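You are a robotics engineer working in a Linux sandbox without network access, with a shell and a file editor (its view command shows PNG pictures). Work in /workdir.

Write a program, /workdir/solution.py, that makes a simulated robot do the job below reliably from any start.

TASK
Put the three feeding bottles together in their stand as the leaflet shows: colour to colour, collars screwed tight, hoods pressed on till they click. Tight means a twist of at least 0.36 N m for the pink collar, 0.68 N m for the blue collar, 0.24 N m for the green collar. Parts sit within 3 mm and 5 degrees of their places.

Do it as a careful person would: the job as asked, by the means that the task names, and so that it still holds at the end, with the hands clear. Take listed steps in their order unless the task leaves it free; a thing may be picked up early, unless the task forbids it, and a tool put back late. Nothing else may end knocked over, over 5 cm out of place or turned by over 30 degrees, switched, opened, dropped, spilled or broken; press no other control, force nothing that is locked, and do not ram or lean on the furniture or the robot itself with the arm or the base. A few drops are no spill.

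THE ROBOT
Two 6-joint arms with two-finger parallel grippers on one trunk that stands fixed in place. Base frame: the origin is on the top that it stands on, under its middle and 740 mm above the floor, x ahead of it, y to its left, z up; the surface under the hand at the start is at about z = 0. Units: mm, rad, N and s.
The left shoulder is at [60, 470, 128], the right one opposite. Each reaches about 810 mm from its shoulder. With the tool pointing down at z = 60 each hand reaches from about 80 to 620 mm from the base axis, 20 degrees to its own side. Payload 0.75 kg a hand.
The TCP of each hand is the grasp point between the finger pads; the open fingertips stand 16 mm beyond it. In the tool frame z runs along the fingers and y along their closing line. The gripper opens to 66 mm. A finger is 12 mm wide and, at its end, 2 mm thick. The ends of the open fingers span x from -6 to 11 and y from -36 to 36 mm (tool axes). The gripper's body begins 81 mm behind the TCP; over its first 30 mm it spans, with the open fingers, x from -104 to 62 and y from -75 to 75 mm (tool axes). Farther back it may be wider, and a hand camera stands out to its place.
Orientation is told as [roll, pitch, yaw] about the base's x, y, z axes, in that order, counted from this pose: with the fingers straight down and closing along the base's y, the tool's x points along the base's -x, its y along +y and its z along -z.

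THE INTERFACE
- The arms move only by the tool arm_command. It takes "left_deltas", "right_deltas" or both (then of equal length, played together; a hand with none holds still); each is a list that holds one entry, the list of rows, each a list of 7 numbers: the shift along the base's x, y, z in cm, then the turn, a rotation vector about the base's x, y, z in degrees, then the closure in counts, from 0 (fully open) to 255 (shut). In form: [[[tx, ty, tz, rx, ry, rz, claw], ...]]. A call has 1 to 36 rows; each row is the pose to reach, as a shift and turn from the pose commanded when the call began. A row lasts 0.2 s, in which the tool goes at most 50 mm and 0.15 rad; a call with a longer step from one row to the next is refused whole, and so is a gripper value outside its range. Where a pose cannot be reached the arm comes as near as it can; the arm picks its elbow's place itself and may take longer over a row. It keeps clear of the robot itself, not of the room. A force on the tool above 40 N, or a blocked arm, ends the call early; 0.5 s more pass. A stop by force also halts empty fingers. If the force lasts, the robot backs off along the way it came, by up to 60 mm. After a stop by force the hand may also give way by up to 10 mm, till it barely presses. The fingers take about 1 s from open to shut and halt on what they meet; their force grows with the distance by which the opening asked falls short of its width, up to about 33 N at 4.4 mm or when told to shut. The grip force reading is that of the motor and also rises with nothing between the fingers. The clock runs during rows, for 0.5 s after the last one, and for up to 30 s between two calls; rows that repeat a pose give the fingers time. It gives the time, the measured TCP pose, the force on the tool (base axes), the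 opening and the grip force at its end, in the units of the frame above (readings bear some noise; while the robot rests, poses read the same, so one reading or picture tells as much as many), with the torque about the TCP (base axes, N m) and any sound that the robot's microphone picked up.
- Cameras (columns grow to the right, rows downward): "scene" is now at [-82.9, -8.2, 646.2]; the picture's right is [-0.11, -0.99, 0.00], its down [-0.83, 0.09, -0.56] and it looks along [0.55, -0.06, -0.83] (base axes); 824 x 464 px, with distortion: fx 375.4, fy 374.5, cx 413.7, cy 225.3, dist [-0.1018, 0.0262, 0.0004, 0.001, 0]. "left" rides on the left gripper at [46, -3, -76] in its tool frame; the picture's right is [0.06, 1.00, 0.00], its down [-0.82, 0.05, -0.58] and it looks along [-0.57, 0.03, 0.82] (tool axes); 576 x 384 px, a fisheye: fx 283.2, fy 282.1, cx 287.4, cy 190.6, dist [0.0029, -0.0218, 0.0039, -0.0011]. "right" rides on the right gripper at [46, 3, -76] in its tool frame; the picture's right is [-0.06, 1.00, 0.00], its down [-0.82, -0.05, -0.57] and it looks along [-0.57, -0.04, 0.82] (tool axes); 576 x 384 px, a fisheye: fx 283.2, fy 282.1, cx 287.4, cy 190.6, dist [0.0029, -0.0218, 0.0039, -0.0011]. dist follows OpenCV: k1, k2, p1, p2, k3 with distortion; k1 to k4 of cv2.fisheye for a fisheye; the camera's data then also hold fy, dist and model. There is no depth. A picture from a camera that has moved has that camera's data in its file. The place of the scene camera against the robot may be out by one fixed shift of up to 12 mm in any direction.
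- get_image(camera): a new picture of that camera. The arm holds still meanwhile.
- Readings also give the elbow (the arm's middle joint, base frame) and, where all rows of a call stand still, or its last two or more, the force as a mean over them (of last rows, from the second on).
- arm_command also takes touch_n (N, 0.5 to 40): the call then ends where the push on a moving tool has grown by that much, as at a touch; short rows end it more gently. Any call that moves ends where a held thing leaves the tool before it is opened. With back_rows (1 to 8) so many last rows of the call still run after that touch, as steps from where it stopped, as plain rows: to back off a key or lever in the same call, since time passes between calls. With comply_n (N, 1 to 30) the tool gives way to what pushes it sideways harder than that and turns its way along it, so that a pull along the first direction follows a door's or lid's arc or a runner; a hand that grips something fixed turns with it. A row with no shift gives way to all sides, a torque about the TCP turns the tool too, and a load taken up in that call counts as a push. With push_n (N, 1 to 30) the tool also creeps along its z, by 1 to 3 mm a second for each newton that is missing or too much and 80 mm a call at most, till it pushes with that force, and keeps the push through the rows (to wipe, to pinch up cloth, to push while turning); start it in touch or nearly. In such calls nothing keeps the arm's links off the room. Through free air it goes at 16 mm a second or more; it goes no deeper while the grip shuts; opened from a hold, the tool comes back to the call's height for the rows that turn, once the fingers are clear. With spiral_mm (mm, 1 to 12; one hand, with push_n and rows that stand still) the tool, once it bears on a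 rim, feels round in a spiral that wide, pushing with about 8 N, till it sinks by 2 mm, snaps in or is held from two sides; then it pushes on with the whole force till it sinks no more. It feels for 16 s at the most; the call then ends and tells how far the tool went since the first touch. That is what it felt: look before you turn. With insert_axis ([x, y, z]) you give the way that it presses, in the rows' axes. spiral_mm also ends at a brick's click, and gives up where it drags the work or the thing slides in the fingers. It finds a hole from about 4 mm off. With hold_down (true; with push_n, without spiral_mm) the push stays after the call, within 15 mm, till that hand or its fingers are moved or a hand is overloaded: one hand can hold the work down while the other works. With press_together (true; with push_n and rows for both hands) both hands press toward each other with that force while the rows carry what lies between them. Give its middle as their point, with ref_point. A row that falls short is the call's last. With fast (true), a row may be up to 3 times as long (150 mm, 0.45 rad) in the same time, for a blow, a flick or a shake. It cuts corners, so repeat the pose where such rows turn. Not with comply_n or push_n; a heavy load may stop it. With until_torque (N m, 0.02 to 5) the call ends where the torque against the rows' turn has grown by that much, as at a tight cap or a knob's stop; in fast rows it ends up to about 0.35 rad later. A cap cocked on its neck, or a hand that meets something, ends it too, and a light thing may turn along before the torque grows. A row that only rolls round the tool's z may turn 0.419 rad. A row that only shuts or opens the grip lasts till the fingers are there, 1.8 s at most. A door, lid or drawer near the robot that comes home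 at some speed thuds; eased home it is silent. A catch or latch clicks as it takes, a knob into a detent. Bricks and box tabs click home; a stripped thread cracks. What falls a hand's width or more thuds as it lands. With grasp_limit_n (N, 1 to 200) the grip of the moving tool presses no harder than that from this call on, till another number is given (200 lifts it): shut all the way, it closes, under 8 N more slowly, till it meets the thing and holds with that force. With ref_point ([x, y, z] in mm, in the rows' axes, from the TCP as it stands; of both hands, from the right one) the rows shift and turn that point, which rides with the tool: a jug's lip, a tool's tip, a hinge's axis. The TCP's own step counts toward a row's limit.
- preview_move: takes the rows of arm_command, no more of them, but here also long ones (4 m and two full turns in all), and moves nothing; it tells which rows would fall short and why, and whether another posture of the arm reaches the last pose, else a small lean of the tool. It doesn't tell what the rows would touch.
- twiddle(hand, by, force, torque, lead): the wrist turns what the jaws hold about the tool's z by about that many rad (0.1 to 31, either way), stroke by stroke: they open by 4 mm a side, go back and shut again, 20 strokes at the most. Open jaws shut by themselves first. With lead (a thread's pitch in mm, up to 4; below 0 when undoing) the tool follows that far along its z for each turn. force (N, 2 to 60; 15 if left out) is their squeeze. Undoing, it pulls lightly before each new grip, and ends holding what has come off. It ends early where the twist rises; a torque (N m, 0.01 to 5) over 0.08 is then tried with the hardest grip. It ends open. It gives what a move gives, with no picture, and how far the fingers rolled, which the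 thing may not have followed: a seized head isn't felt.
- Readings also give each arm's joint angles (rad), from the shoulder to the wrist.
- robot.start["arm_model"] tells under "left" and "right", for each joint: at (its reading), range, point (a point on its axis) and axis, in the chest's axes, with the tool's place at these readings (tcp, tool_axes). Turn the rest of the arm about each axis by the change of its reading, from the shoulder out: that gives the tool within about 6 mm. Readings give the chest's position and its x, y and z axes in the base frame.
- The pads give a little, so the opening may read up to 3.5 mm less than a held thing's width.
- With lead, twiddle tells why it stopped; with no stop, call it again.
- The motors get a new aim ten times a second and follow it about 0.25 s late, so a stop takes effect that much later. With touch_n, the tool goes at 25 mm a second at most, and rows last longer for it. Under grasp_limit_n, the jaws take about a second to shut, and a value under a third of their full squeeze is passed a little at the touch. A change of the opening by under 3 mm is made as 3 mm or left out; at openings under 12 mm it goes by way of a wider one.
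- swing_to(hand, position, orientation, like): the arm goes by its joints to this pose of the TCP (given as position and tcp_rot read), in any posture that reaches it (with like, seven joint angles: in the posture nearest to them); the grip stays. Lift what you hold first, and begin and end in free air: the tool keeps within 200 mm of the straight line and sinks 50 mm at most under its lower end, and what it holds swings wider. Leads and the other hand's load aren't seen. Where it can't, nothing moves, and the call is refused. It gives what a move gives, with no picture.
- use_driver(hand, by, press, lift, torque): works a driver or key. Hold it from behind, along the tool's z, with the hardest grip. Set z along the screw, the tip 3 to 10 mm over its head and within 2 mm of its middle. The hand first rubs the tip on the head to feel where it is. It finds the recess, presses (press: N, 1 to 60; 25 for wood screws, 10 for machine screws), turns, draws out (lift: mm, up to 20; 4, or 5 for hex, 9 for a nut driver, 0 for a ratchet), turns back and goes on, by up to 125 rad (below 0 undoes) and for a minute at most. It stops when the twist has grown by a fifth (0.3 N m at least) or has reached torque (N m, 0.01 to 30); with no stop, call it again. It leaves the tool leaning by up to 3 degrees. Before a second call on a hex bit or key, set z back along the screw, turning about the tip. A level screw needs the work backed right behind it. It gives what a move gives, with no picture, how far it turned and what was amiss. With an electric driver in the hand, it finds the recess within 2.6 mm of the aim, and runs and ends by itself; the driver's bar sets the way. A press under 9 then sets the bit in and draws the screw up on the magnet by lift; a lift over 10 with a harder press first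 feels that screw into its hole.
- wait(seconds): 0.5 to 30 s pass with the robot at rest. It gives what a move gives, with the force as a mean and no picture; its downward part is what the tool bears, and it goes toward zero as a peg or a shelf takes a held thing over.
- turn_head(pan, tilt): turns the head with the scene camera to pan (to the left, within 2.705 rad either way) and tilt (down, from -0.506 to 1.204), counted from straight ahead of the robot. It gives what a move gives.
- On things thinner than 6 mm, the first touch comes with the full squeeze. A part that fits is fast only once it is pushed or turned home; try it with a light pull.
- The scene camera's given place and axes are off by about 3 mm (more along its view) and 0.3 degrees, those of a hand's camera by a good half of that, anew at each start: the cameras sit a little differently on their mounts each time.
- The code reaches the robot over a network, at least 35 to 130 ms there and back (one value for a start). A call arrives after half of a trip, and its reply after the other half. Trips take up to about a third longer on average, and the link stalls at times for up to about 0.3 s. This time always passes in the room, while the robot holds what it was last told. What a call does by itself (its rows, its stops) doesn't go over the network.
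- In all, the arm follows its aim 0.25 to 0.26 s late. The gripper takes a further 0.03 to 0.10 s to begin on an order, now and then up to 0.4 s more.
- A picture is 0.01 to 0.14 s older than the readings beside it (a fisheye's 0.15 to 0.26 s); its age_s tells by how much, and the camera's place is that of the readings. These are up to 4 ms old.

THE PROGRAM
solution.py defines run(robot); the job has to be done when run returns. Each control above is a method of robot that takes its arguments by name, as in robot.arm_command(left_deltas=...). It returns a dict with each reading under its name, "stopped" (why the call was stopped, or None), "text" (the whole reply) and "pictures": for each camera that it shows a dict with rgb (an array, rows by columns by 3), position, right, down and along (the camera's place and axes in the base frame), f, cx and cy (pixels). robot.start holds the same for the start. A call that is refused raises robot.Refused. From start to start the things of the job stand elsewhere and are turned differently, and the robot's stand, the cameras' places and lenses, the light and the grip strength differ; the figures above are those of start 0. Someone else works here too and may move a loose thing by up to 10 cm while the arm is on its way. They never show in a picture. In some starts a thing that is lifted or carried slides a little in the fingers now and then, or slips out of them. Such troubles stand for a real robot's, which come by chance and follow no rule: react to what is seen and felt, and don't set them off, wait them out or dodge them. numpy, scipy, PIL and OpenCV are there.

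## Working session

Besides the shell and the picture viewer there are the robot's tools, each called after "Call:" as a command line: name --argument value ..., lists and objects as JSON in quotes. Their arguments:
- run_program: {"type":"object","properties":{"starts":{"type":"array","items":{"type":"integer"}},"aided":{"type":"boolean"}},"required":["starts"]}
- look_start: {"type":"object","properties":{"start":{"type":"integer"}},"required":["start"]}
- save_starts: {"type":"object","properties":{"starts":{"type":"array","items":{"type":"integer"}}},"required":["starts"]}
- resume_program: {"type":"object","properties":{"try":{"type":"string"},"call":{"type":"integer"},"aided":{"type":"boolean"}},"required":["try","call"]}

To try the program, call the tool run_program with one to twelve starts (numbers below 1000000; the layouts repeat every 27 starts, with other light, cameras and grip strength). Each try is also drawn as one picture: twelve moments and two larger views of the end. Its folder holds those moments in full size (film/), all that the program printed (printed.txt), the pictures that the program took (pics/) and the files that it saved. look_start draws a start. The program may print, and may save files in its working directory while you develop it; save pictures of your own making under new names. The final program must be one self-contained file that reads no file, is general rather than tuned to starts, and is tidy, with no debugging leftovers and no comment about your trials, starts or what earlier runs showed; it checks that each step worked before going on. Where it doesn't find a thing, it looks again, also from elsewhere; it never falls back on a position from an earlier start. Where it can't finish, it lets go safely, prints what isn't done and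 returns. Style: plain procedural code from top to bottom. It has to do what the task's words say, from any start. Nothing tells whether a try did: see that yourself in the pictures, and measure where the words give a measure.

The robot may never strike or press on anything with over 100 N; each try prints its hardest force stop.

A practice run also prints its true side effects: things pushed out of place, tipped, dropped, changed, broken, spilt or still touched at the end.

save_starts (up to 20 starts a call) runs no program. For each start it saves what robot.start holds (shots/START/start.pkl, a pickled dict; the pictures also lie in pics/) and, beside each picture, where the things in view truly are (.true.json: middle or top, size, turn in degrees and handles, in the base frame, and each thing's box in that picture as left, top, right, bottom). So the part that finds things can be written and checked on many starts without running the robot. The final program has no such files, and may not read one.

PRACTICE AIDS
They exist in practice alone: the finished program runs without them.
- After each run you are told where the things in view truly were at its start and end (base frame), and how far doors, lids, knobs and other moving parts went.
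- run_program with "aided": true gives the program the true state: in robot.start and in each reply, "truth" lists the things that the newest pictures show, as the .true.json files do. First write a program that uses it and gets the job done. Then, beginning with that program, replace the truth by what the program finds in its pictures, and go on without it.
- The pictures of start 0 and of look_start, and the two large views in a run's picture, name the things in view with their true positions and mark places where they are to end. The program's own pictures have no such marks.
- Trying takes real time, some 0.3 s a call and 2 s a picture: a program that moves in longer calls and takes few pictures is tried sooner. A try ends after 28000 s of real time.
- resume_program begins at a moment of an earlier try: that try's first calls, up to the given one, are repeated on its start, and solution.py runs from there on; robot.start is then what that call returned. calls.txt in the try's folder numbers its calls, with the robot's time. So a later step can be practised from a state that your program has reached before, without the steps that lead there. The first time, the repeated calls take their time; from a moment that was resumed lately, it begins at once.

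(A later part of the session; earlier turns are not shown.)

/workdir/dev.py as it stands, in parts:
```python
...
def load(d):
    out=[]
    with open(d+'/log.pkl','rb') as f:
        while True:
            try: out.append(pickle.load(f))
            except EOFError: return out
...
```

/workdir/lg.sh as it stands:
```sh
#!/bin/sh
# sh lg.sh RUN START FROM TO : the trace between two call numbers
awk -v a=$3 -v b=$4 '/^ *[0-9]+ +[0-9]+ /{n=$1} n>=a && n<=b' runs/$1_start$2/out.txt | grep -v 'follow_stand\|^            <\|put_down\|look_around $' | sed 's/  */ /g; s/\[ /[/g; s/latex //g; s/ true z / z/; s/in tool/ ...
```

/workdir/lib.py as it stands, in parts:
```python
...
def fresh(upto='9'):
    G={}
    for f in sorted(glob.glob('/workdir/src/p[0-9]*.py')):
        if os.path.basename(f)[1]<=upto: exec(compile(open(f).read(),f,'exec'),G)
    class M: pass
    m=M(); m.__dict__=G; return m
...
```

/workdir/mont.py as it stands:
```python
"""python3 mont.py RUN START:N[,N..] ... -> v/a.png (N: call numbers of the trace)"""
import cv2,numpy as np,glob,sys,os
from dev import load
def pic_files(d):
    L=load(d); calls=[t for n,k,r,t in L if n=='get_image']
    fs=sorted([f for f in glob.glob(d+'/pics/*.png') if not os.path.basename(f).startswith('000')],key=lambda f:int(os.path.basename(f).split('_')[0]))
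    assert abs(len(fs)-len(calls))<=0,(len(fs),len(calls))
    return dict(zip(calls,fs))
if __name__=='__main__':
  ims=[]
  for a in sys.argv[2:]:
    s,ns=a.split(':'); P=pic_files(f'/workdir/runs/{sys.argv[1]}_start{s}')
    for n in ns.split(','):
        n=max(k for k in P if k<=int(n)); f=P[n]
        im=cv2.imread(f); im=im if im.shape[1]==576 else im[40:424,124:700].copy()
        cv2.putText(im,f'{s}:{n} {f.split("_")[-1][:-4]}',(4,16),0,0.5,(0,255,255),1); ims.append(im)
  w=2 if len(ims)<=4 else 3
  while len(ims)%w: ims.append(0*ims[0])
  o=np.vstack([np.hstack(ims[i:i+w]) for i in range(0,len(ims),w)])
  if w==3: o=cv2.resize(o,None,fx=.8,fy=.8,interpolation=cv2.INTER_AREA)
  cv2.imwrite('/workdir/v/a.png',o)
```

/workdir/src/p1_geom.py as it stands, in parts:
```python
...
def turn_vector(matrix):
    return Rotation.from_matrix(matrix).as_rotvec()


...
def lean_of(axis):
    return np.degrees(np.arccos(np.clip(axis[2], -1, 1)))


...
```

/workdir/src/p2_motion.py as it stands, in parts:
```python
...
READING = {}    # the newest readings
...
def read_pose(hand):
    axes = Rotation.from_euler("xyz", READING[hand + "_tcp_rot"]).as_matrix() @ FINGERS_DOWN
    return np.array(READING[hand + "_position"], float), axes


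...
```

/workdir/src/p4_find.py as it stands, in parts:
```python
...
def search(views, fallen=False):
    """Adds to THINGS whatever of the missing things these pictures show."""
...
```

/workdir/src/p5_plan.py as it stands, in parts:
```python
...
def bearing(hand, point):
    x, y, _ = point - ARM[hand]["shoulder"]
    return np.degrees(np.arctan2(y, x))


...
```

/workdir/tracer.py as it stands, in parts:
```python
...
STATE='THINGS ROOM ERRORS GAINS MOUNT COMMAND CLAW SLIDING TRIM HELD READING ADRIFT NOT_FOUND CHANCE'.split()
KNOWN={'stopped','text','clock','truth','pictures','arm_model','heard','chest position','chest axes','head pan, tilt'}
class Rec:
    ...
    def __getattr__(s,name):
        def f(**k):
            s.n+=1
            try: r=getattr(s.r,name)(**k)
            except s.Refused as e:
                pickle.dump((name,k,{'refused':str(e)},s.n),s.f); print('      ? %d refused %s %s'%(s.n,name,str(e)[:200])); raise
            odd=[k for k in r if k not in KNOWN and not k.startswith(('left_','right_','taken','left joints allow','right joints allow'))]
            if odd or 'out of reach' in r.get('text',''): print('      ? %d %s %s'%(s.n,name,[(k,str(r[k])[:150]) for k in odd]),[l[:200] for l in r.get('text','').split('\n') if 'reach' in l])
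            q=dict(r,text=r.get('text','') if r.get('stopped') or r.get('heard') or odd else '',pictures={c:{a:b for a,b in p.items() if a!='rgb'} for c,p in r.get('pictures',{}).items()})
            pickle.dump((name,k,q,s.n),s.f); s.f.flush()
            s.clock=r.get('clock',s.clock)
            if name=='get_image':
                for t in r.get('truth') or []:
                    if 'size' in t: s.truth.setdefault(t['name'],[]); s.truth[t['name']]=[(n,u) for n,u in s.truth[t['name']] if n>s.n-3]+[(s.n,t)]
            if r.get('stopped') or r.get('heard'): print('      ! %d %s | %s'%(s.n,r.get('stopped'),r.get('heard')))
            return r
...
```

```bash
cd /workdir; grep -n "Setback\|  ! " runs/022_start50/out.txt | grep -v "twist\|torque" | cut -c1-150 | head -12; n=$(grep -B1 -m1 "Setback: the blue hood hasn" runs/022_start50/out.txt | head -1 | awk '{print $1}'); sh lg.sh 022 50 $((n-50)) $((n+40)) | head -70
```

```text
315:      ! 541 None | snap
366:      ! 618 stopped in row 2 (right hand): the force on the tool passed its limit at 43 N (the readings are from after the stop); the commanded po
371:Setback: the blue hood hasn't clicked
381:Setback: something is in the right hand's way
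392:Setback: the right hand didn't get hold of the hood
404:Setback: the right hand didn't get hold of the hood
415:Setback: the right hand didn't get hold of the hood
426:Setback: the right hand didn't get hold of the hood
437:Setback: the right hand didn't get hold of the hood
486:      ! 716 None | snap
499:Setback: the right hand didn't get hold of the hood
510:Setback: the right hand didn't get hold of the hood
 574 876 lower -> 6.57 (aim -2) off [1.0 -0.8] F [6.6 -6.5 4.8] w 53.0 
 577 876 check_hold -> <blue hood [447.3 -42.5 154.0] 1°> err [-6.0 -0.2 2.2] z176 tilt 0 yaw 60 T [10.7 0.4 20.1] [-35.7 -0.3 -44.8] sup 0.82 w 53.0 
 577 876 seat_seen -> off [0.6 -2.2 6.5] lean 1.3 seat-nominal [0.6 -0.9 0.3] sup 0.86/0.6 1.00/0.2 0.50/0.8 err [-6.0 0.4 2.1] z176 tilt 0 yaw 60 
 578 879 settle -> [-0.1 -0.1 -1.8] F [-6.3 7.2 -2.9] w 53.0 
 579 880 lower -> 6.12 (aim -2) off [0.8 -2.0] F [6.8 -7.2 5.2] w 53.0 
 582 880 check_hold -> <blue hood [447.6 -42.3 153.2] 2°> err [-5.7 0.3 1.4] z176 tilt 0 yaw 61 T [11.0 0.4 20.4] [-35.3 -0.6 -45.2] sup 0.82 w 53.0 
 582 880 seat_seen -> off [1.1 -0.5 6.0] lean 1.1 seat-nominal [0.4 -1.1 0.2] sup 0.83/0.5 1.00/0.2 0.54/0.8 err [-5.8 0.9 1.4] z176 tilt 0 yaw 61 
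 587 885 check_hold -> <blue hood [447.3 -41.1 206.1] 1°> err [-5.0 -0.6 2.4] z228 tilt 1 yaw 63 T [11.0 0.6 19.7] [-34.6 -0.6 -45.6] sup 0.91 w 53.0 
 587 885 seat_seen -> off [0.0 -0.2 58.0] lean 0.6 seat-nominal [0.2 0.1 1.1] sup 0.87/0.7 0.85/0.2 0.19/0.9 err [-5.1 -0.7 2.5] z228 tilt 1 yaw 63 
 588 888 settle -> [-0.1 -0.7 2.4] F [8.1 -9.5 1.2] w 53.0 
 589 889 lower -> 5.15 (aim -2) off [1.0 0.3] F [6.8 -6.8 4.6] w 53.0 
 592 889 check_hold -> <blue hood [448.1 -40.6 153.4] 1°> err [-6.0 -0.1 1.7] z176 tilt 1 yaw 62 T [11.0 0.5 19.5] [-36.9 -0.4 -43.8] sup 0.81 w 53.0 
 592 889 seat_seen -> off [0.5 0.3 6.1] lean 1.7 seat-nominal [1.1 -1.3 0.4] sup 0.80/0.6 1.00/0.2 0.34/0.8 err [-5.9 0.2 1.8] z176 tilt 1 yaw 62 
 596 894 settle -> [-0.5 0.2 -3.8] F [3.3 -3.6 -1.3] w 53.0 
 597 896 lower -> 2.31 (aim -2) off [-0.1 -0.3] F [4.8 -4.7 1.3] w 53.0 
 600 896 check_hold -> <blue hood [447.2 -39.8 149.1] 2°> err [-6.0 0.2 1.3] z172 tilt 1 yaw 62 T [12.5 0.1 19.0] [-39.5 0.1 -41.5] sup 0.80 w 53.0 
 600 896 seat_seen -> off [-0.9 1.8 1.4] lean 1.1 seat-nominal [1.8 -2.6 0.2] sup 0.68/0.5 0.68/0.2 0.86/0.6 err [-6.0 1.0 1.1] z172 tilt 1 yaw 62 
 605 900 seat_seen -> off [-0.9 0.4 0.5] lean 0.6 seat-nominal [1.4 -1.6 0.4] sup 0.82/0.7 0.84/0.3 0.67/0.7 err [-6.3 1.0 1.2] z171 tilt 0 yaw 62 
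 605 900 check_seated -> True 
 605 900 press_hood <blue hood [446.1 -39.0 147.0] 0° in blue>
 605 900 watching_joints -> left [449.3 95.2 168.7] axes(tilt 42 head -90) 
 611 911 settle -> [-0.0 0.1 0.0] F [1.1 0.7 3.4] w 66.0 
 612 912 close_on -> right hood F [-1.1 -0.3 1.7] w 53.4 
 ? 618 arm_command [('stops so far', '1, the hardest at 43 N'), ('stopped in row 2 (right hand)', 'the force on the tool passed its limit at 43 N (the readings are from a
 ! 618 stopped in row 2 (right hand): the force on the tool passed its limit at 43 N (the readings are from after the stop); the commanded pose is now the measured one | 
 ? 619 arm_command [('stops so far', '1, the hardest at 43 N')] []
 ? 620 arm_command [('stops so far', '1, the hardest at 43 N')] []
 ? 621 arm_command [('stops so far', '1, the hardest at 43 N')] []
Setback: the blue hood hasn't clicked
 624 923 press_hood <blue hood [444.7 -38.6 146.3] 0° in blue>
 ? 625 swing_to [('stops so far', '1, the hardest at 43 N')] []
 625 925 command_anew -> right off [-0.3 0.1 0.8] 
 ? 626 arm_command [('stops so far', '1, the hardest at 43 N')] []
 ? 630 arm_command [('stops so far', '1, the hardest at 43 N')] []
 ? 631 arm_command [('stops so far', '1, the hardest at 43 N')] []
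 ? 632 arm_command [('stops so far', '1, the hardest at 43 N')] []
 632 931 settle -> [-8.5 19.6 17.3] F [1.1 1.4 1.6] w 66.0 
Setback: something is in the right hand's way
 ? 633 arm_command [('stops so far', '1, the hardest at 43 N')] []
 ? 634 arm_command [('stops so far', '1, the hardest at 43 N')] []
 634 934 press_hood <blue hood [445.9 -39.8 146.0] 0° in blue>
 ? 635 arm_command [('stops so far', '1, the hardest at 43 N')] []
 ? 639 arm_command [('stops so far', '1, the hardest at 43 N')] []
 639 939 settle -> [-0.9 1.0 -2.0] F [-2.3 -3.0 3.7] w 66.0 
 ? 640 arm_command [('stops so far', '1, the hardest at 43 N')] []
 ? 641 arm_command [('stops so far', '1, the hardest at 43 N')] []
 641 943 close_on X right hood F [-1.7 -2.3 1.9] w 0.0
Setback: the right hand didn't get hold of the hood
 ? 642 arm_command [('stops so far', '1, the hardest at 43 N')] []
 ? 643 arm_command [('stops so far', '1, the hardest at 43 N')] []
 643 946 press_hood <blue hood [445.5 -39.7 145.8] 0° in blue>
 ? 644 arm_command [('stops so far', '1, the hardest at 43 N')] []
 ? 648 arm_command [('stops so far', '1, the hardest at 43 N')] []
 ? 649 arm_command [('stops so far', '1, the hardest at 43 N')] []
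 649 952 settle -> [0.3 -0.5 0.9] F [-2.1 -1.4 0.3] w 65.6 
 ? 650 arm_command [('stops so far', '1, the hardest at 43 N')] []
 ? 651 arm_command [('stops so far', '1, the hardest at 43 N')] []
 651 956 close_on X right hood F [-1.9 -2.1 -1.7] w 0.0
Setback: the right hand didn't get hold of the hood
 ? 652 arm_command [('stops so far', '1, the hardest at 43 N')] []
 ? 653 arm_command [('stops so far', '1, the hardest at 43 N')] []
 653 959 press_hood <blue hood [444.8 -38.5 145.4] 0° in blue>
 ? 654 arm_command [('stops so far', '1, the hardest at 43 N')] []
 ? 658 arm_command [('stops so far', '1, the hardest at 43 N')] []
 658 963 settle -> [-1.1 0.4 -0.0] F [-0.5 0.6 3.2] w 66.0 
 ? 659 arm_command [('stops so far', '1, the hardest at 43 N')] []
 ? 660 arm_command [('stops so far', '1, the hardest at 43 N')] []
 660 967 close_on X right hood F [1.2 2.9 2.1] w 0.0
Setback: the right hand didn't get hold of the hood
 ? 661 arm_command [('stops so far', '1, the hardest at 43 N')] []
```

```bash
cd /workdir; for f in runs/022_start*/out.txt; do sed -i "/? [0-9]* .*'stops so far'/{/stopped in\|reach/!d}" $f; done; sed -i "s/KNOWN={'stopped'/KNOWN={'stops so far','stopped'/; s/not k.startswith(('left_'/not k.startswith(('stopped in','left_'/" tracer.py; cat > t34.py <<'E'
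import sys; from lib import *
d=sys.argv[1]; lo,hi=int(sys.argv[2]),int(sys.argv[3]); h=sys.argv[4]; names=sys.argv[5:]
for n,k,r,t in load(d):
    if lo<=t<=hi:
        if n=='get_image':
            s=[(u['name'],u['centre'],u['tilt']) for u in r.get('truth') or [] if 'size' in u and any(x in u['name'] for x in names)]
            if s: print(t,k['camera'],s)
        elif h+'_position' in r:
            rows=np.array(k.get(h+'_deltas',[[[0]*7]])[0]); print(t,n[:5],'%.0f'%r['clock'],len(rows),np.append(rows[-1,:3]*10,rows[-1,3:]),'pos',np.array(r[h+'_position']),'F',np.array(r[h+'_force']),'w',r[h+'_width'],(r.get('stopped') or '')[:70],r.get('heard') or '')
E
python3 t34.py runs/022_start50 603 640 right "blue hood" "blue feeding"; python3 mont.py 022 50:605,622,623,624,627,628
```

```text
603 left [('blue feeding bottle', [453.0, -40.0, 81.0], 0), ('blue hood', [453.0, -41.0, 171.0], 0)]
604 scene [('blue feeding bottle', [453.0, -40.0, 81.0], 0), ('blue hood', [453.0, -41.0, 171.0], 0)]
605 right [('blue feeding bottle', [453.0, -40.0, 81.0], 0), ('blue hood', [453.0, -41.0, 171.0], 0)]
606 arm_c 903 1 [0 0 0 0 0 0 0] pos [ 457.1 -174.5  166.3] F [-0.6 -0.2 -0.1] w 66.0  
607 arm_c 908 20 [-41.4 130.1  68.8 -46.2 -61.5  91.    0. ] pos [418.  -46.  232.9] F [-2.9 -4.9 -1.8] w 66.0  
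608 right [('blue feeding bottle', [453.0, -40.0, 81.0], 0), ('blue hood', [453.0, -41.0, 171.0], 0)]
609 scene [('blue feeding bottle', [453.0, -40.0, 81.0], 0), ('blue hood', [453.0, -41.0, 171.0], 0)]
610 left [('blue feeding bottle', [453.0, -40.0, 81.0], 0), ('blue hood', [453.0, -41.0, 171.0], 0)]
611 arm_c 911 6 [ 29.5   2.6 -70.1  -0.2   0.4  -1.5   0. ] pos [443.5 -39.  168.5] F [1.1 0.7 3.4] w 66.0  
612 arm_c 912 2 [  0.   0.   0.   0.   0.   0. 255.] pos [444.7 -39.4 165.1] F [-1.1 -0.3  1.7] w 53.4  
613 arm_c 913 2 [ -8.7   0.6 -24.2  -1.    3.8  -0.2 255. ] pos [444.4 -40.7 164.1] F [-0.9 -1.6 12. ] w 53.4  
614 arm_c 914 2 [-12.    4.4 -14.1  -0.6   2.7   0.5 255. ] pos [442.4 -40.5 162.4] F [ 5.5  2.4 21. ] w 53.4  
615 arm_c 915 2 [ -6.5   0.1 -11.7  -0.5   2.3  -0.1 255. ] pos [441.7 -43.8 161.1] F [ 1.3 -4.6 25.3] w 53.4  
616 arm_c 916 2 [ -5.6  -0.   -9.5  -0.4   1.9  -0.1 255. ] pos [441.6 -44.1 161.3] F [10.3  4.  34.3] w 53.4  
617 arm_c 917 2 [ -3.5   2.7  -4.    0.3   1.4  -0.1 255. ] pos [441.2 -44.6 161.7] F [ 4.4 -4.5 35.2] w 53.4  
618 arm_c 919 2 [ -5.7  -0.2  -9.2  -0.4   1.9  -0.1 255. ] pos [441.1 -45.3 163.1] F [1.5 1.  3. ] w 53.4 stopped in row 2 (right hand): the force on the tool passed its limit  
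619 arm_c 920 2 [  3.9  10.4  13.8  -1.3  -6.4   1.8 255. ] pos [442.9 -35.9 174.2] F [-3.6 -5.6 -2.7] w 53.4  
620 arm_c 921 2 [0. 0. 0. 0. 0. 0. 0.] pos [443.8 -35.6 174.7] F [-2.5 -3.5 -1.1] w 66.0  
621 arm_c 923 7 [-31.3  -8.5  88.    1.2  -1.5   1.1   0. ] pos [416.9 -41.3 252.7] F [-1.6 -0.7 -2.9] w 66.0  
622 right [('blue feeding bottle', [451.0, -40.0, 81.0], 0), ('blue hood', [454.0, -23.0, 170.0], 25)]
623 scene [('blue feeding bottle', [451.0, -40.0, 81.0], 0), ('blue hood', [454.0, -23.0, 170.0], 25)]
624 left [('blue feeding bottle', [451.0, -40.0, 81.0], 0), ('blue hood', [454.0, -23.0, 170.0], 25)]
625 swing 925 1 [0 0 0 0 0 0 0] pos [416.6 -41.2 253.5] F [-1.2 -0.4 -3. ] w 66.0  
626 arm_c 926 4 [  3.5  -7.  -25.7  -1.2   2.5  -1.6   0. ] pos [418.4 -46.2 232.9] F [5.3 7.5 2.7] w 66.0  
627 right [('blue feeding bottle', [451.0, -40.0, 81.0], 0), ('blue hood', [454.0, -23.0, 170.0], 25)]
628 scene [('blue feeding bottle', [451.0, -40.0, 81.0], 0), ('blue hood', [454.0, -23.0, 170.0], 25)]
629 left [('blue feeding bottle', [451.0, -40.0, 81.0], 0), ('blue hood', [454.0, -23.0, 170.0], 25)]
630 arm_c 929 6 [ 30.5   7.4 -77.3  -1.3   0.4  -0.3   0. ] pos [440.8 -28.2 197.3] F [ 1.2  6.2 19.4] w 66.0  
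631 arm_c 930 2 [ 2.3 -8.8 -7.9 -1.4  0.7 -0.7  0. ] pos [440.4 -31.6 197.5] F [ 1.3  7.4 23.5] w 66.0  
632 arm_c 931 2 [ 3.  -8.3 -7.6 -1.2  0.5 -0.6  0. ] pos [453.  -58.7 150.5] F [1.1 1.4 1.6] w 66.0  
633 arm_c 932 2 [0. 0. 0. 0. 0. 0. 0.] pos [452.5 -59.4 147.9] F [1.4 2.9 2.1] w 66.0  
634 arm_c 934 7 [-20.5 -17.1  66.   -1.3   0.1  -0.8   0. ] pos [434.7 -77.  199. ] F [-0.6 -0.9 -3. ] w 66.0  
635 arm_c 936 5 [-17.5  31.   32.2   5.7  -2.4   3.8   0. ] pos [417.3 -45.9 232.2] F [-0.3  0.  -2.2] w 66.0  
636 right [('blue feeding bottle', [459.0, -53.0, 85.0], 17), ('blue hood', [480.0, -59.0, 174.0], 19)]
637 scene [('blue feeding bottle', [459.0, -53.0, 85.0], 17), ('blue hood', [480.0, -59.0, 174.0], 19)]
638 left [('blue feeding bottle', [459.0, -53.0, 85.0], 17), ('blue hood', [480.0, -59.0, 174.0], 19)]
639 arm_c 939 6 [ 32.3   3.5 -82.9  -1.8   1.1  -1.6   0. ] pos [444.9 -40.5 169.8] F [-2.3 -3.   3.7] w 66.0  
640 arm_c 942 2 [  0.   0.   0.   0.   0.   0. 255.] pos [448.6 -43.3 168.3] F [-2.5 -3.4  2.8] w 0.0  
```

View /workdir/v/a.png

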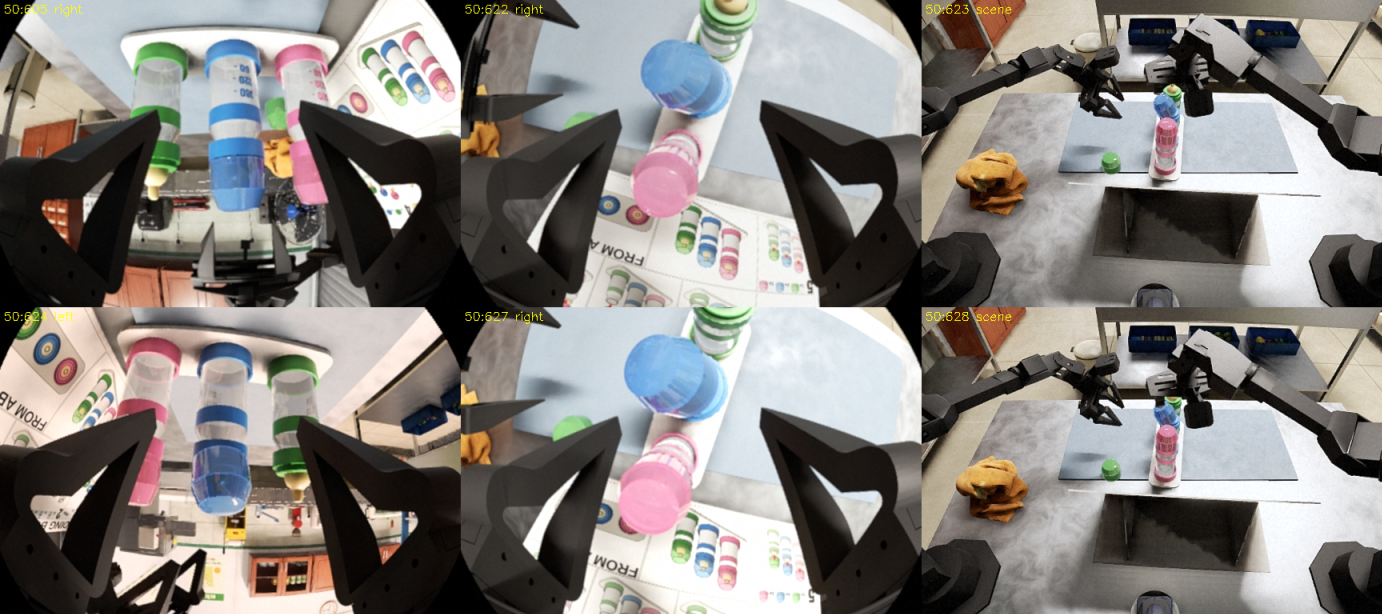

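```bash
cd /workdir; cat > t35.py <<'E'
import sys,re; from lib import *
m=fresh()
for d in sorted(glob.glob('runs/%s_start*'%sys.argv[1])):
    L={t:(n,k,r) for n,k,r,t in load(d)}; txt=open(d+'/out.txt').read().split('\n'); name=None
    for l in txt:
        a=re.match(r' *(\d+) +\d+ +press_hood <(\w+)',l)
        if a: name=a[2]
        if 'transfer' in l: name=None
        a=re.match(r' *(\d+) +\d+ +close_on -> (\w+) hood',l)
        if a and name:
            t=int(a[1]); h=a[2]; r0=L[t][2]; m.READING.update(r0); p0,R0=m.read_pose(h); out=[]
            for u in range(t+1,t+9):
                r=L[u][2]
                if r[h+'_width']>60: break
                if L[u][1][h+'_deltas'][0][-1][2]>0.2: break
                out.append('%.0f%s'%(r[h+'_force'][2],'*' if r.get('heard') else '!' if r.get('stopped') else '')); p=np.array(r[h+'_position']); F=r[h+'_force']; m.READING.update(r); R=m.read_pose(h)[1]
            print(d[-2:],name[:4],h[0],t,'tilt %.0f head-bear %.0f'%(m.lean_of(-R0[:,2]),np.degrees(np.arctan2(-R0[0,1],R0[1,1]))-m.bearing(h,p0)),' '.join(out),'| d',(p-p0)@R0*[1,1,0],'%.1f'%(p-p0)[2],'rot',np.degrees(m.turn_vector(R@R0.T))@R0,'F',np.array(F[:2]))
E
python3 t35.py 022; grep -h "heard\|! [0-9]* None" runs/022_start*/out.txt | awk '{print $3,$4,$5,$6}' | sort | uniq -c
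```

```text
     25 None | snap 
      2 None | thud 
```

```bash
cd /workdir; sed -i 's/a=re.match(r. \*(\\d+) +\\d+ +close_on -> (\\w+) hood.,l)/a=re.match(r" *(\\d+) +\\d+ +close_on -> (\\w+) hood",l)/; s/if .transfer. in l: name=None/if "transfer" in l: name=None/' t35.py; grep -m2 "press_hood" runs/022_start50/out.txt; grep -m3 "close_on -> .* hood" runs/022_start50/out.txt; python3 - <<'E'
import re
s=open('/workdir/t35.py').read()
print(s)
E
```

```text
 527   818  press_hood  <pink hood [360.6 -32.8 146.7] 0° in pink>
 605   900  press_hood  <blue hood [446.1 -39.0 147.0] 0° in blue>
 504   798    close_on -> right hood F [ 1.2 -1.7  4.1] w 53.0 
 534   828   close_on -> right hood F [0.6 0.0 1.2] w 53.0 
 555   855    close_on -> left hood F [-2.3 -1.2  3.6] w 53.0 
import sys,re; from lib import *
m=fresh()
for d in sorted(glob.glob('runs/%s_start*'%sys.argv[1])):
    L={t:(n,k,r) for n,k,r,t in load(d)}; txt=open(d+'/out.txt').read().split('\n'); name=None
    for l in txt:
        a=re.match(r' *(\d+) +\d+ +press_hood <(\w+)',l)
        if a: name=a[2]
        if "transfer" in l: name=None
        a=re.match(r" *(\d+) +\d+ +close_on -> (\w+) hood",l)
        if a and name:
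            t=int(a[1]); h=a[2]; r0=L[t][2]; m.READING.update(r0); p0,R0=m.read_pose(h); out=[]
            for u in range(t+1,t+9):
                r=L[u][2]
                if r[h+'_width']>60: break
                if L[u][1][h+'_deltas'][0][-1][2]>0.2: break
                out.append('%.0f%s'%(r[h+'_force'][2],'*' if r.get('heard') else '!' if r.get('stopped') else '')); p=np.array(r[h+'_position']); F=r[h+'_force']; m.READING.update(r); R=m.read_pose(h)[1]
            print(d[-2:],name[:4],h[0],t,'tilt %.0f head-bear %.0f'%(m.lean_of(-R0[:,2]),np.degrees(np.arctan2(-R0[0,1],R0[1,1]))-m.bearing(h,p0)),' '.join(out),'| d',(p-p0)@R0*[1,1,0],'%.1f'%(p-p0)[2],'rot',np.degrees(m.turn_vector(R@R0.T))@R0,'F',np.array(F[:2]))
```

```bash
cd /workdir; sed -i 's/+press_hood <(/+press_hood +<(/' t35.py; python3 t35.py 022
```

```text
10 pink r 513 tilt 30 head-bear -2 9 15 20* | d [ 9.4 -2.   0. ] -6.5 rot [-0.1  2.6  0. ] F [-1.3 -2.3]
10 blue r 644 tilt 7 head-bear 4 10 16 22* | d [ 1.2 -0.9  0. ] -1.9 rot [0.1 0.6 0.1] F [ 0.1 -0.7]
10 gree r 708 tilt 1 head-bear -44 13 19 17* | d [0.4 0.7 0. ] -5.2 rot [ 0.4  0.5 -0.1] F [-2.1 -0.5]
11 pink r 554 tilt 30 head-bear -1 10 17 20 24* | d [ 7.2 -0.5 -0. ] -1.3 rot [-0.1  2.1  0.1] F [-5.9 -5.3]
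11 blue r 595 tilt 23 head-bear 0 10 16 17* | d [4.3 0.9 0. ] -4.5 rot [-0.   1.3 -0.1] F [-0.9 -0.1]
11 gree r 636 tilt 7 head-bear -8 16 16 20 21* | d [ 3.3 -0.8  0. ] -7.0 rot [-0.1  1.4  0.1] F [-2.8 -2.4]
43 pink r 561 tilt 31 head-bear -1 9 17 19* | d [ 7.6 -2.  -0. ] -2.1 rot [ 0.5  2.  -0.2] F [5.  2.8]
43 blue r 657 tilt 23 head-bear -8 13 20* | d [ 2.7 -1.9  0. ] -2.0 rot [0.1 1.  0.4] F [0.4 0.2]
43 gree r 696 tilt 16 head-bear -8 12 21* | d [ 3.1 -0.2  0. ] -2.4 rot [0.1 0.7 0.3] F [3.3 2.4]
44 pink r 570 tilt 36 head-bear 1 12 16 28* | d [ 2.6 -0.5 -0. ] -1.3 rot [ 0.5  1.  -0.4] F [2.6 4.1]
44 blue r 624 tilt 21 head-bear -6 15 16 20* | d [ 4.1 -1.2 -0. ] -0.8 rot [0.  1.3 0.3] F [6.3 6.7]
44 gree r 666 tilt 14 head-bear -6 12 20 20* | d [ 4.8 -1.1  0. ] -5.2 rot [ 0.3  1.5 -0.1] F [1.3 0.8]
45 pink r 518 tilt 32 head-bear 4 10 15 21* | d [6.8 0.6 0. ] -4.3 rot [ 0.3  2.  -0.3] F [0.3 0.5]
45 blue r 569 tilt 24 head-bear 4 14 16 | d [ 3.1 -2.1  0. ] -2.1 rot [ 0.4  1.  -0.1] F [-0.9 -4.2]
45 blue r 588 tilt 24 head-bear 4 12 16 26 | d [ 5.  -0.4  0. ] -3.0 rot [ 0.2  1.5 -0.3] F [5.  3.3]
45 gree r 641 tilt 16 head-bear -11 14 17 19 | d [4.5 0.5 0. ] -4.5 rot [-0.4  1.5  0.5] F [ 0.4 -3.2]
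46 pink l 894 tilt 31 head-bear -6 9 12 18 23* | d [ 7.4 -1.9  0. ] -4.9 rot [-0.   2.1  0.4] F [-5.5  2.3]
47 blue l 552 tilt 14 head-bear 7 14 17 20* | d [ 2.1 -0.   0. ] -4.2 rot [-0.   0.9 -0.2] F [0.4 0.2]
47 gree l 681 tilt 1 head-bear 214 8 15* | d [-0.5  0.5  0. ] -2.0 rot [-0.1 -0.2  0.5] F [-2.   0.9]
48 pink r 686 tilt 14 head-bear -4 14 14 14 17 28* | d [4.7 0.8 0. ] -1.8 rot [-0.2  1.5  0.3] F [3.5 5.8]
48 blue r 753 tilt 21 head-bear -214 12 18 27 | d [-5.2  0.3  0. ] -4.1 rot [ 1.5 -2.7  1.8] F [7.6 3. ]
48 blue r 773 tilt 20 head-bear -214 14 22 29* | d [-4.9 -0.7  0. ] -2.2 rot [ 1.9 -2.3  1.6] F [8.5 5.5]
48 gree r 812 tilt 38 head-bear 26 11 22* | d [5.6 2.4 0. ] -5.6 rot [ 1.4  2.9 -2.8] F [4.3 6.8]
49 pink r 620 tilt 28 head-bear 1 9 17 25* | d [ 8.1 -0.3  0. ] -6.3 rot [-0.2  2.1 -0.2] F [4.9 2.8]
49 blue r 660 tilt 6 head-bear 6 4 6 13 18* | d [ 3.4 -0.2  0. ] -3.5 rot [-0.1  1.1  0.1] F [5.9 4.9]
50 pink r 534 tilt 9 head-bear -6 6 13 12 18 19 22 24* | d [ 6.6 -2.4  0. ] -9.3 rot [0.4 2.5 0.2] F [0.6 0.3]
50 blue r 612 tilt 22 head-bear -217 12 21 25 34 35 3! | d [-5.   5.2 -0. ] -2.0 rot [ 2.5 -4.5  3.3] F [1.5 1. ]
50 gree r 714 tilt 39 head-bear 30 13 24* | d [4.9 1.  0. ] -4.4 rot [ 2.1  3.1 -2.7] F [0.5 5.7]
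51 gree l 399 tilt 31 head-bear 6 9 16 20 31 33 35 2! | d [10.1  0.2 -0. ] -3.5 rot [ 0.3  3.  -0.7] F [0.3 0.1]
51 gree l 421 tilt 30 head-bear 6 9 15 19 22 28 34 2! | d [10.8 -1.9 -0. ] -4.0 rot [ 0.8  3.2 -1. ] F [ 1.5 -1.1]
51 gree l 442 tilt 31 head-bear 6 8 14 20 24 28 35 1! | d [ 7.6 -0.3 -0. ] -3.1 rot [ 0.2  2.3 -0.1] F [ 1.  -0.4]
52 gree r 363 tilt 17 head-bear -2 15 16* | d [ 3.4 -1.2  0. ] -3.0 rot [0.  1.1 0.1] F [-1.  -4.5]
```

```bash
cd /workdir; python3 t34.py runs/022_start45 560 596 right "blue hood" "blue collar" | grep -v "left \[\|scene \[" | cut -c1-170; sh lg.sh 022 51 355 400 | head -30
```

```text
562 right [('blue collar', [453.0, -37.0, 141.0], 0), ('blue hood', [453.0, -37.0, 171.0], 0)]
563 arm_c 878 1 [0 0 0 0 0 0 0] pos [ 427.8 -172.6  176.6] F [ 1.2  0.6 -1.5] w 66.0  
564 arm_c 880 9 [  3.3 119.4  61.9 -17.   12.9 -19.2   0. ] pos [434.3 -55.9 238.5] F [-5.7 -6.2 -2.8] w 66.0  
565 right [('blue collar', [453.0, -37.0, 141.0], 0), ('blue hood', [453.0, -37.0, 171.0], 0)]
568 arm_c 883 6 [ 15.   19.9 -69.5  -0.3   0.5   0.    0. ] pos [449.7 -36.  173.7] F [1.3 0.1 1.8] w 66.0  
569 arm_c 884 2 [  0.   0.   0.   0.   0.   0. 255.] pos [448.5 -35.8 172.7] F [-3.9 -3.8  1.8] w 53.3  
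570 arm_c 885 2 [ -5.2  -4.5 -22.4  -2.8   2.4   0.1 255. ] pos [448.4 -37.  171.5] F [ 2.6  2.1 14. ] w 53.3  
571 arm_c 886 2 [ -0.5  -1.5  -8.2  -1.1   1.   -0.6 255. ] pos [448.5 -39.  170.6] F [-0.9 -4.2 15.7] w 53.2  
572 arm_c 887 2 [ -2.7  -3.7   2.1  -0.6   0.2   0.1 255. ] pos [447.1 -41.1 170.2] F [ 5.1  2.5 17.7] w 53.2  
573 arm_c 888 2 [ -2.   -2.8  -9.9  -1.5   0.8   0.8 255. ] pos [446.3 -42.5 169.5] F [ 6.6  5.3 21.3] w 53.2  
574 arm_c 890 2 [ -2.2  -3.  -23.7  -2.4   2.    0.1 255. ] pos [445.5 -42.8 166.4] F [ 2.4  0.9 29.1] w 53.4  
575 arm_c 891 2 [ -2.2  -3.1   4.3  -0.2   0.2  -0.6 255. ] pos [445.2 -43.  166.5] F [ 6.7  5.6 29.3] w 53.4  
576 arm_c 892 2 [ -2.8  -3.9 -11.3  -1.6   1.2   0.1 255. ] pos [444.4 -43.3 166.2] F [ 9.1  8.9 36. ] w 53.4  
577 arm_c 893 3 [ 21.4  19.7  87.8  11.8  -9.   -1.2 255. ] pos [449.  -36.2 171.3] F [ 2.   3.  -1.1] w 53.3  
578 arm_c 894 2 [0. 0. 0. 0. 0. 0. 0.] pos [449.2 -36.6 172.2] F [ 0.5 -0.3 -2.4] w 66.0  
579 arm_c 896 7 [-19.  -23.7  63.8  -0.2   0.4   0.6   0. ] pos [431.  -56.9 237.2] F [ 0.2  1.  -2.7] w 66.0  
580 right [('blue collar', [452.0, -38.0, 141.0], 0), ('blue hood', [452.0, -38.0, 171.0], 0)]
583 arm_c 899 4 [ 0.4 -1.9 -5.4 -0.9 -0.7  0.7  0. ] pos [432.5 -57.8 237.1] F [6.2 7.3 3.2] w 66.0  
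584 right [('blue collar', [452.0, -38.0, 141.0], 0), ('blue hood', [452.0, -38.0, 171.0], 0)]
587 arm_c 902 6 [ 15.3  27.3 -76.9  -0.8   1.3  -0.6   0. ] pos [449.7 -37.3 174.6] F [ 0.8 -0.6  1.5] w 66.0  
588 arm_c 903 2 [  0.   0.   0.   0.   0.   0. 255.] pos [449.7 -37.2 171.4] F [ 0.5 -1.   1.7] w 53.3  
589 arm_c 904 2 [ -3.8  -5.4 -24.   -3.1   2.2   0.1 255. ] pos [449.  -37.9 170.5] F [ 3.2  2.5 12.3] w 53.3  
590 arm_c 905 2 [ -1.5  -0.5  -8.1  -1.    0.9   0.8 255. ] pos [448.5 -38.8 170.3] F [ 0.1 -0.7 15.9] w 53.3  
591 arm_c 906 2 [ -4.9  -5.8 -17.6  -2.2   1.9   0.1 255. ] pos [447.3 -40.6 168.4] F [ 5.   3.3 26.2] w 53.5  
592 arm_c 908 2 [ -2.3  -3.    4.3  -0.2   0.3  -0.6 255. ] pos [445.5 -42.7 167.6] F [ 6.8  6.9 23.8] w 53.3  
593 arm_c 908 2 [  0.1  -0.5 -17.9  -1.7   1.4   0.1 255. ] pos [445.  -42.7 167.3] F [-3.1 -3.9 27.2] w 53.3  
594 arm_c 910 2 [  2.   -7.3  -9.5  -1.4   0.9   0.2 255. ] pos [445.  -42.6 166.8] F [ 0.5  2.9 32.4] w 53.4  
595 arm_c 911 2 [ -3.2  -4.  -11.1  -1.6   1.3   0.1 255. ] pos [444.3 -43.5 167. ] F [0.8 0.9 3.8] w 53.5 stopped in row 2 (right hand): the force on the tool passed its
596 arm_c 912 2 [  9.7   7.2  16.5   3.5  -2.3  -1.1 255. ] pos [450.  -37.6 173.7] F [-4.6 -4.3 -2.2] w 53.6  
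 355 482 check_hold -> <green hood [361.2 44.7 60.6] 0°> err [-1.8 5.8 -0.1] z85 tilt 0 yaw 147 T [10.5 -0.6 17.4] [-28.0 -0.1 -50.0] sup 0.80 w 53.4 
 355 482 put_in left <green hood [464.8 19.0 145.0] 0° in green>
 359 485 check_hold -> <green hood [464.3 19.1 197.6] 1°> err [-2.1 6.4 0.8] z221 tilt 1 yaw -160 T [10.3 -0.5 17.2] [-26.7 -0.3 -50.7] sup 0.82 w 53.4 
 359 485 seat_seen -> off [-1.9 -0.2 50.7] lean 1.0 seat-nominal [0.7 -1.1 0.7] sup 0.82/0.7 0.82/0.1 0.37/0.7 err [-1.8 6.0 1.0] z221 tilt 1 yaw -160 
 362 489 settle -> [-0.4 -0.2 -1.4] F [0.0 1.5 -3.0] w 53.4 
 363 491 lower -> 5.33 (aim -2) off [0.5 -1.0] F [4.7 -5.8 5.8] w 53.4 
 366 491 check_hold -> <green hood [468.5 15.4 151.6] 5°> err [-0.5 4.1 0.8] z175 tilt 1 yaw -160 T [7.7 -0.7 19.4] [-25.7 0.1 -51.2] sup 0.62 w 53.4 
 366 491 seat_seen -> off [0.4 -1.0 5.9] lean 2.0 seat-nominal [0.6 -0.1 0.0] sup 0.74/0.5 0.00/0.0 0.66/0.4 err [-1.7 6.0 1.2] z175 tilt 1 yaw -160 
 368 494 settle -> [-0.7 0.1 -0.9] F [-6.6 6.4 -3.0] w 53.4 
 369 495 lower -> 4.24 (aim -2) off [1.7 -3.5] F [2.4 -2.8 8.7] w 53.4 
 372 495 check_hold -> <green hood [469.1 13.7 150.0] 2°> err [-1.9 4.7 0.2] z174 tilt 5 yaw -160 T [8.6 -0.8 18.9] [-27.0 0.5 -50.5] sup 0.71 w 53.4 
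 372 495 seat_seen -> off [0.6 -1.8 4.5] lean 3.0 seat-nominal [0.8 -0.2 0.2] sup 0.75/0.6 0.00/0.0 0.65/0.4 err [-2.0 5.2 0.7] z174 tilt 5 yaw -160 
 374 498 settle -> [0.3 -0.2 0.5] F [7.3 -6.9 1.8] w 53.4 
 375 500 lower -> 3.62 (aim -2) off [0.6 -2.5] F [3.3 -2.8 7.2] w 53.2 
 378 500 check_hold -> <green hood [467.1 15.9 147.4] 1°> err [-2.7 7.5 -1.4] z173 tilt 7 yaw -159 T [12.5 -0.5 18.4] [-32.5 -0.1 -47.2] sup 0.78 w 53.2 
 378 500 seat_seen -> off [0.4 -1.0 2.0] lean 6.3 seat-nominal [0.6 -0.2 0.4] sup 0.71/0.6 0.00/0.0 0.35/0.4 err [-1.5 6.2 -1.0] z173 tilt 7 yaw -159 
 383 505 check_hold -> <green hood [466.8 18.1 198.9] 2°> err [-2.1 5.3 0.2] z223 tilt 2 yaw 163 T [12.1 -0.4 16.7] [-37.5 -0.0 -43.3] sup 0.83 w 53.2 
 383 505 seat_seen -> off [1.1 -1.0 53.0] lean 1.0 seat-nominal [0.4 0.6 0.5] sup 0.81/0.8 0.96/0.3 0.68/0.6 err [-2.1 5.3 0.2] z223 tilt 2 yaw 163 
 384 507 settle -> [-0.4 -0.4 2.2] F [7.9 -6.6 1.6] w 53.2 
 385 509 lower -> 0.96 (aim -2) off [0.0 -0.4] F [2.2 -3.1 2.7] w 53.2 
 388 509 check_hold -> <green hood [466.2 17.6 146.6] 3°> err [-1.7 5.9 -0.2] z171 tilt 1 yaw 163 T [11.4 0.2 17.6] [-34.5 -0.2 -45.7] sup 0.67 w 53.2 
 388 509 seat_seen -> off [-0.2 0.2 1.1] lean 0.5 seat-nominal [0.5 0.2 0.2] sup 0.75/0.5 1.00/0.1 0.80/0.5 err [-1.7 5.4 0.0] z171 tilt 1 yaw 163 
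 393 512 seat_seen -> off [-0.8 -0.4 1.2] lean 0.7 seat-nominal [0.5 -0.1 -0.2] sup 0.96/0.7 0.77/0.3 0.88/0.7 err [-2.0 4.9 0.2] z171 tilt 0 yaw 163 
 393 512 check_seated -> True 
 393 512 press_hood <green hood [465.1 18.2 145.9] 0° in green>
 398 518 settle -> [-0.1 -0.1 1.2] F [-6.9 4.9 -2.0] w 65.9 
 399 520 close_on -> left hood F [-3.6 3.6 0.3] w 53.0 
 ? 406 arm_command [('stops so far', '1, the hardest at 45 N'), ('stopped in row 2 (left hand)', 'the force on the tool passed its limit at 45 N (the readings are from af
 ! 406 stopped in row 2 (left hand): the force on the tool passed its limit at 45 N (the readings are from after the stop); the commanded pose is now the measured one | N
```

```bash
cd /workdir; cat > t36.py <<'E'
import sys,re,glob,collections,numpy as np
D=collections.defaultdict(list)
for d in sorted(glob.glob('runs/%s_start*'%sys.argv[1])):
    cur=None
    for l in open(d+'/out.txt'):
        a=re.match(r' *(\d+) +(\d+) +put_in +(\w+) <(\w+) (\w+) .* in (\w+)',l)
        if a: cur=[d[-2:],a[1],a[3][0],a[6][:2],[],None]; D[a[5]].append(cur); continue
        if cur:
            a=re.search(r'check_hold.*in tool \[.*?\] \[(.*?)\]',l)
            if a and cur[5] is None: v=np.array(a[1].split(),float); cur[5]=round(np.degrees(np.arctan2(-v[0],-v[2])))
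            a=re.search(r'lower -> ([-\d.]+) \(aim -2',l)
            if a: cur[4].append(round(float(a[1])))
            if 'wiggle' in l: cur[4].append('w')
            if 'Setback' in l: cur[4].append('X'); cur=None
            elif 'check_seated' in l or 'transfer' in l: cur=None
for k in D:
    print(k,len(D[k]),collections.Counter(len(c[4]) for c in D[k]))
    for c in D[k]:
        if len(c[4])>2 or (k=='hood' and len(c[4])>1): print('   ',*c)
E
python3 t36.py 022
```

```text
bottle 50 Counter({1: 47, 2: 3})
teat 37 Counter({1: 31, 3: 3, 7: 1, 4: 1, 2: 1})
    44 193 r pi [3, 4, 0] 38
    47 191 r pi [22, 28, 22, 23, 20, 18, 'X'] 52
    47 319 r gr [5, 6, 1] 37
    48 319 l gr [5, 4, 'X'] 61
    49 204 l pi [5, 6, 5, 0] 60
collar 32 Counter({1: 26, 2: 4, 3: 1, 0: 1})
    47 383 r gr ['w', 'w', 0] 37
hood 36 Counter({1: 13, 8: 7, 4: 5, 2: 4, 7: 2, 3: 2, 6: 2, 5: 1})
    10 531 l bl [5, 5, 5, 7, 6, 5, 5, 'X'] 56
    10 614 l bl [5, 3] 53
    10 662 l gr [6, 8, 4, 1] 54
    11 486 r pi [5, 5, 5, 5, 4, 5, 1] 38
    43 517 r pi [2, 6, 7, 2] 38
    43 579 l bl [2, 5, 5, 5, 3, 5, 4] 40
    44 590 l bl [5, 7, 1] 36
    45 536 l bl [4, 5, 2] 39
    45 612 l gr [6, 2] 19
    46 913 l bl [2, 5, 8, 2] 21
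    47 570 r gr [7, 3, 5, 7, 5, 6, 7, 'X'] 37
    47 654 r gr [7, 1] 35
    48 707 l bl [5, 6, 6, 1] 61
    49 560 r pi [4, 5, 4, 5, 4, 5] 31
    49 680 l gr [2, 7, 6, 4, 7, 6, 5, 'X'] 46
    49 764 l gr [5, 8, 7, 6, 8, 7, 6, 'X'] 45
    49 849 l gr [3, 4, 8, 5, 7, 7, 7, 'X'] 46
    49 936 l gr [5, 6, 9, 7, 8, 8, 6, 'X'] 45
    49 1021 l gr [5, 5, 8, 6, 7, 7, 7, 'X'] 45
    50 506 r pi [3, 3] 19
    50 557 l bl [6, 7, 6, 5, 2] 37
    51 355 l gr [5, 4, 4, 1] 28
    52 299 l gr [5, 7, 5, 6, 4, 3] 28
```

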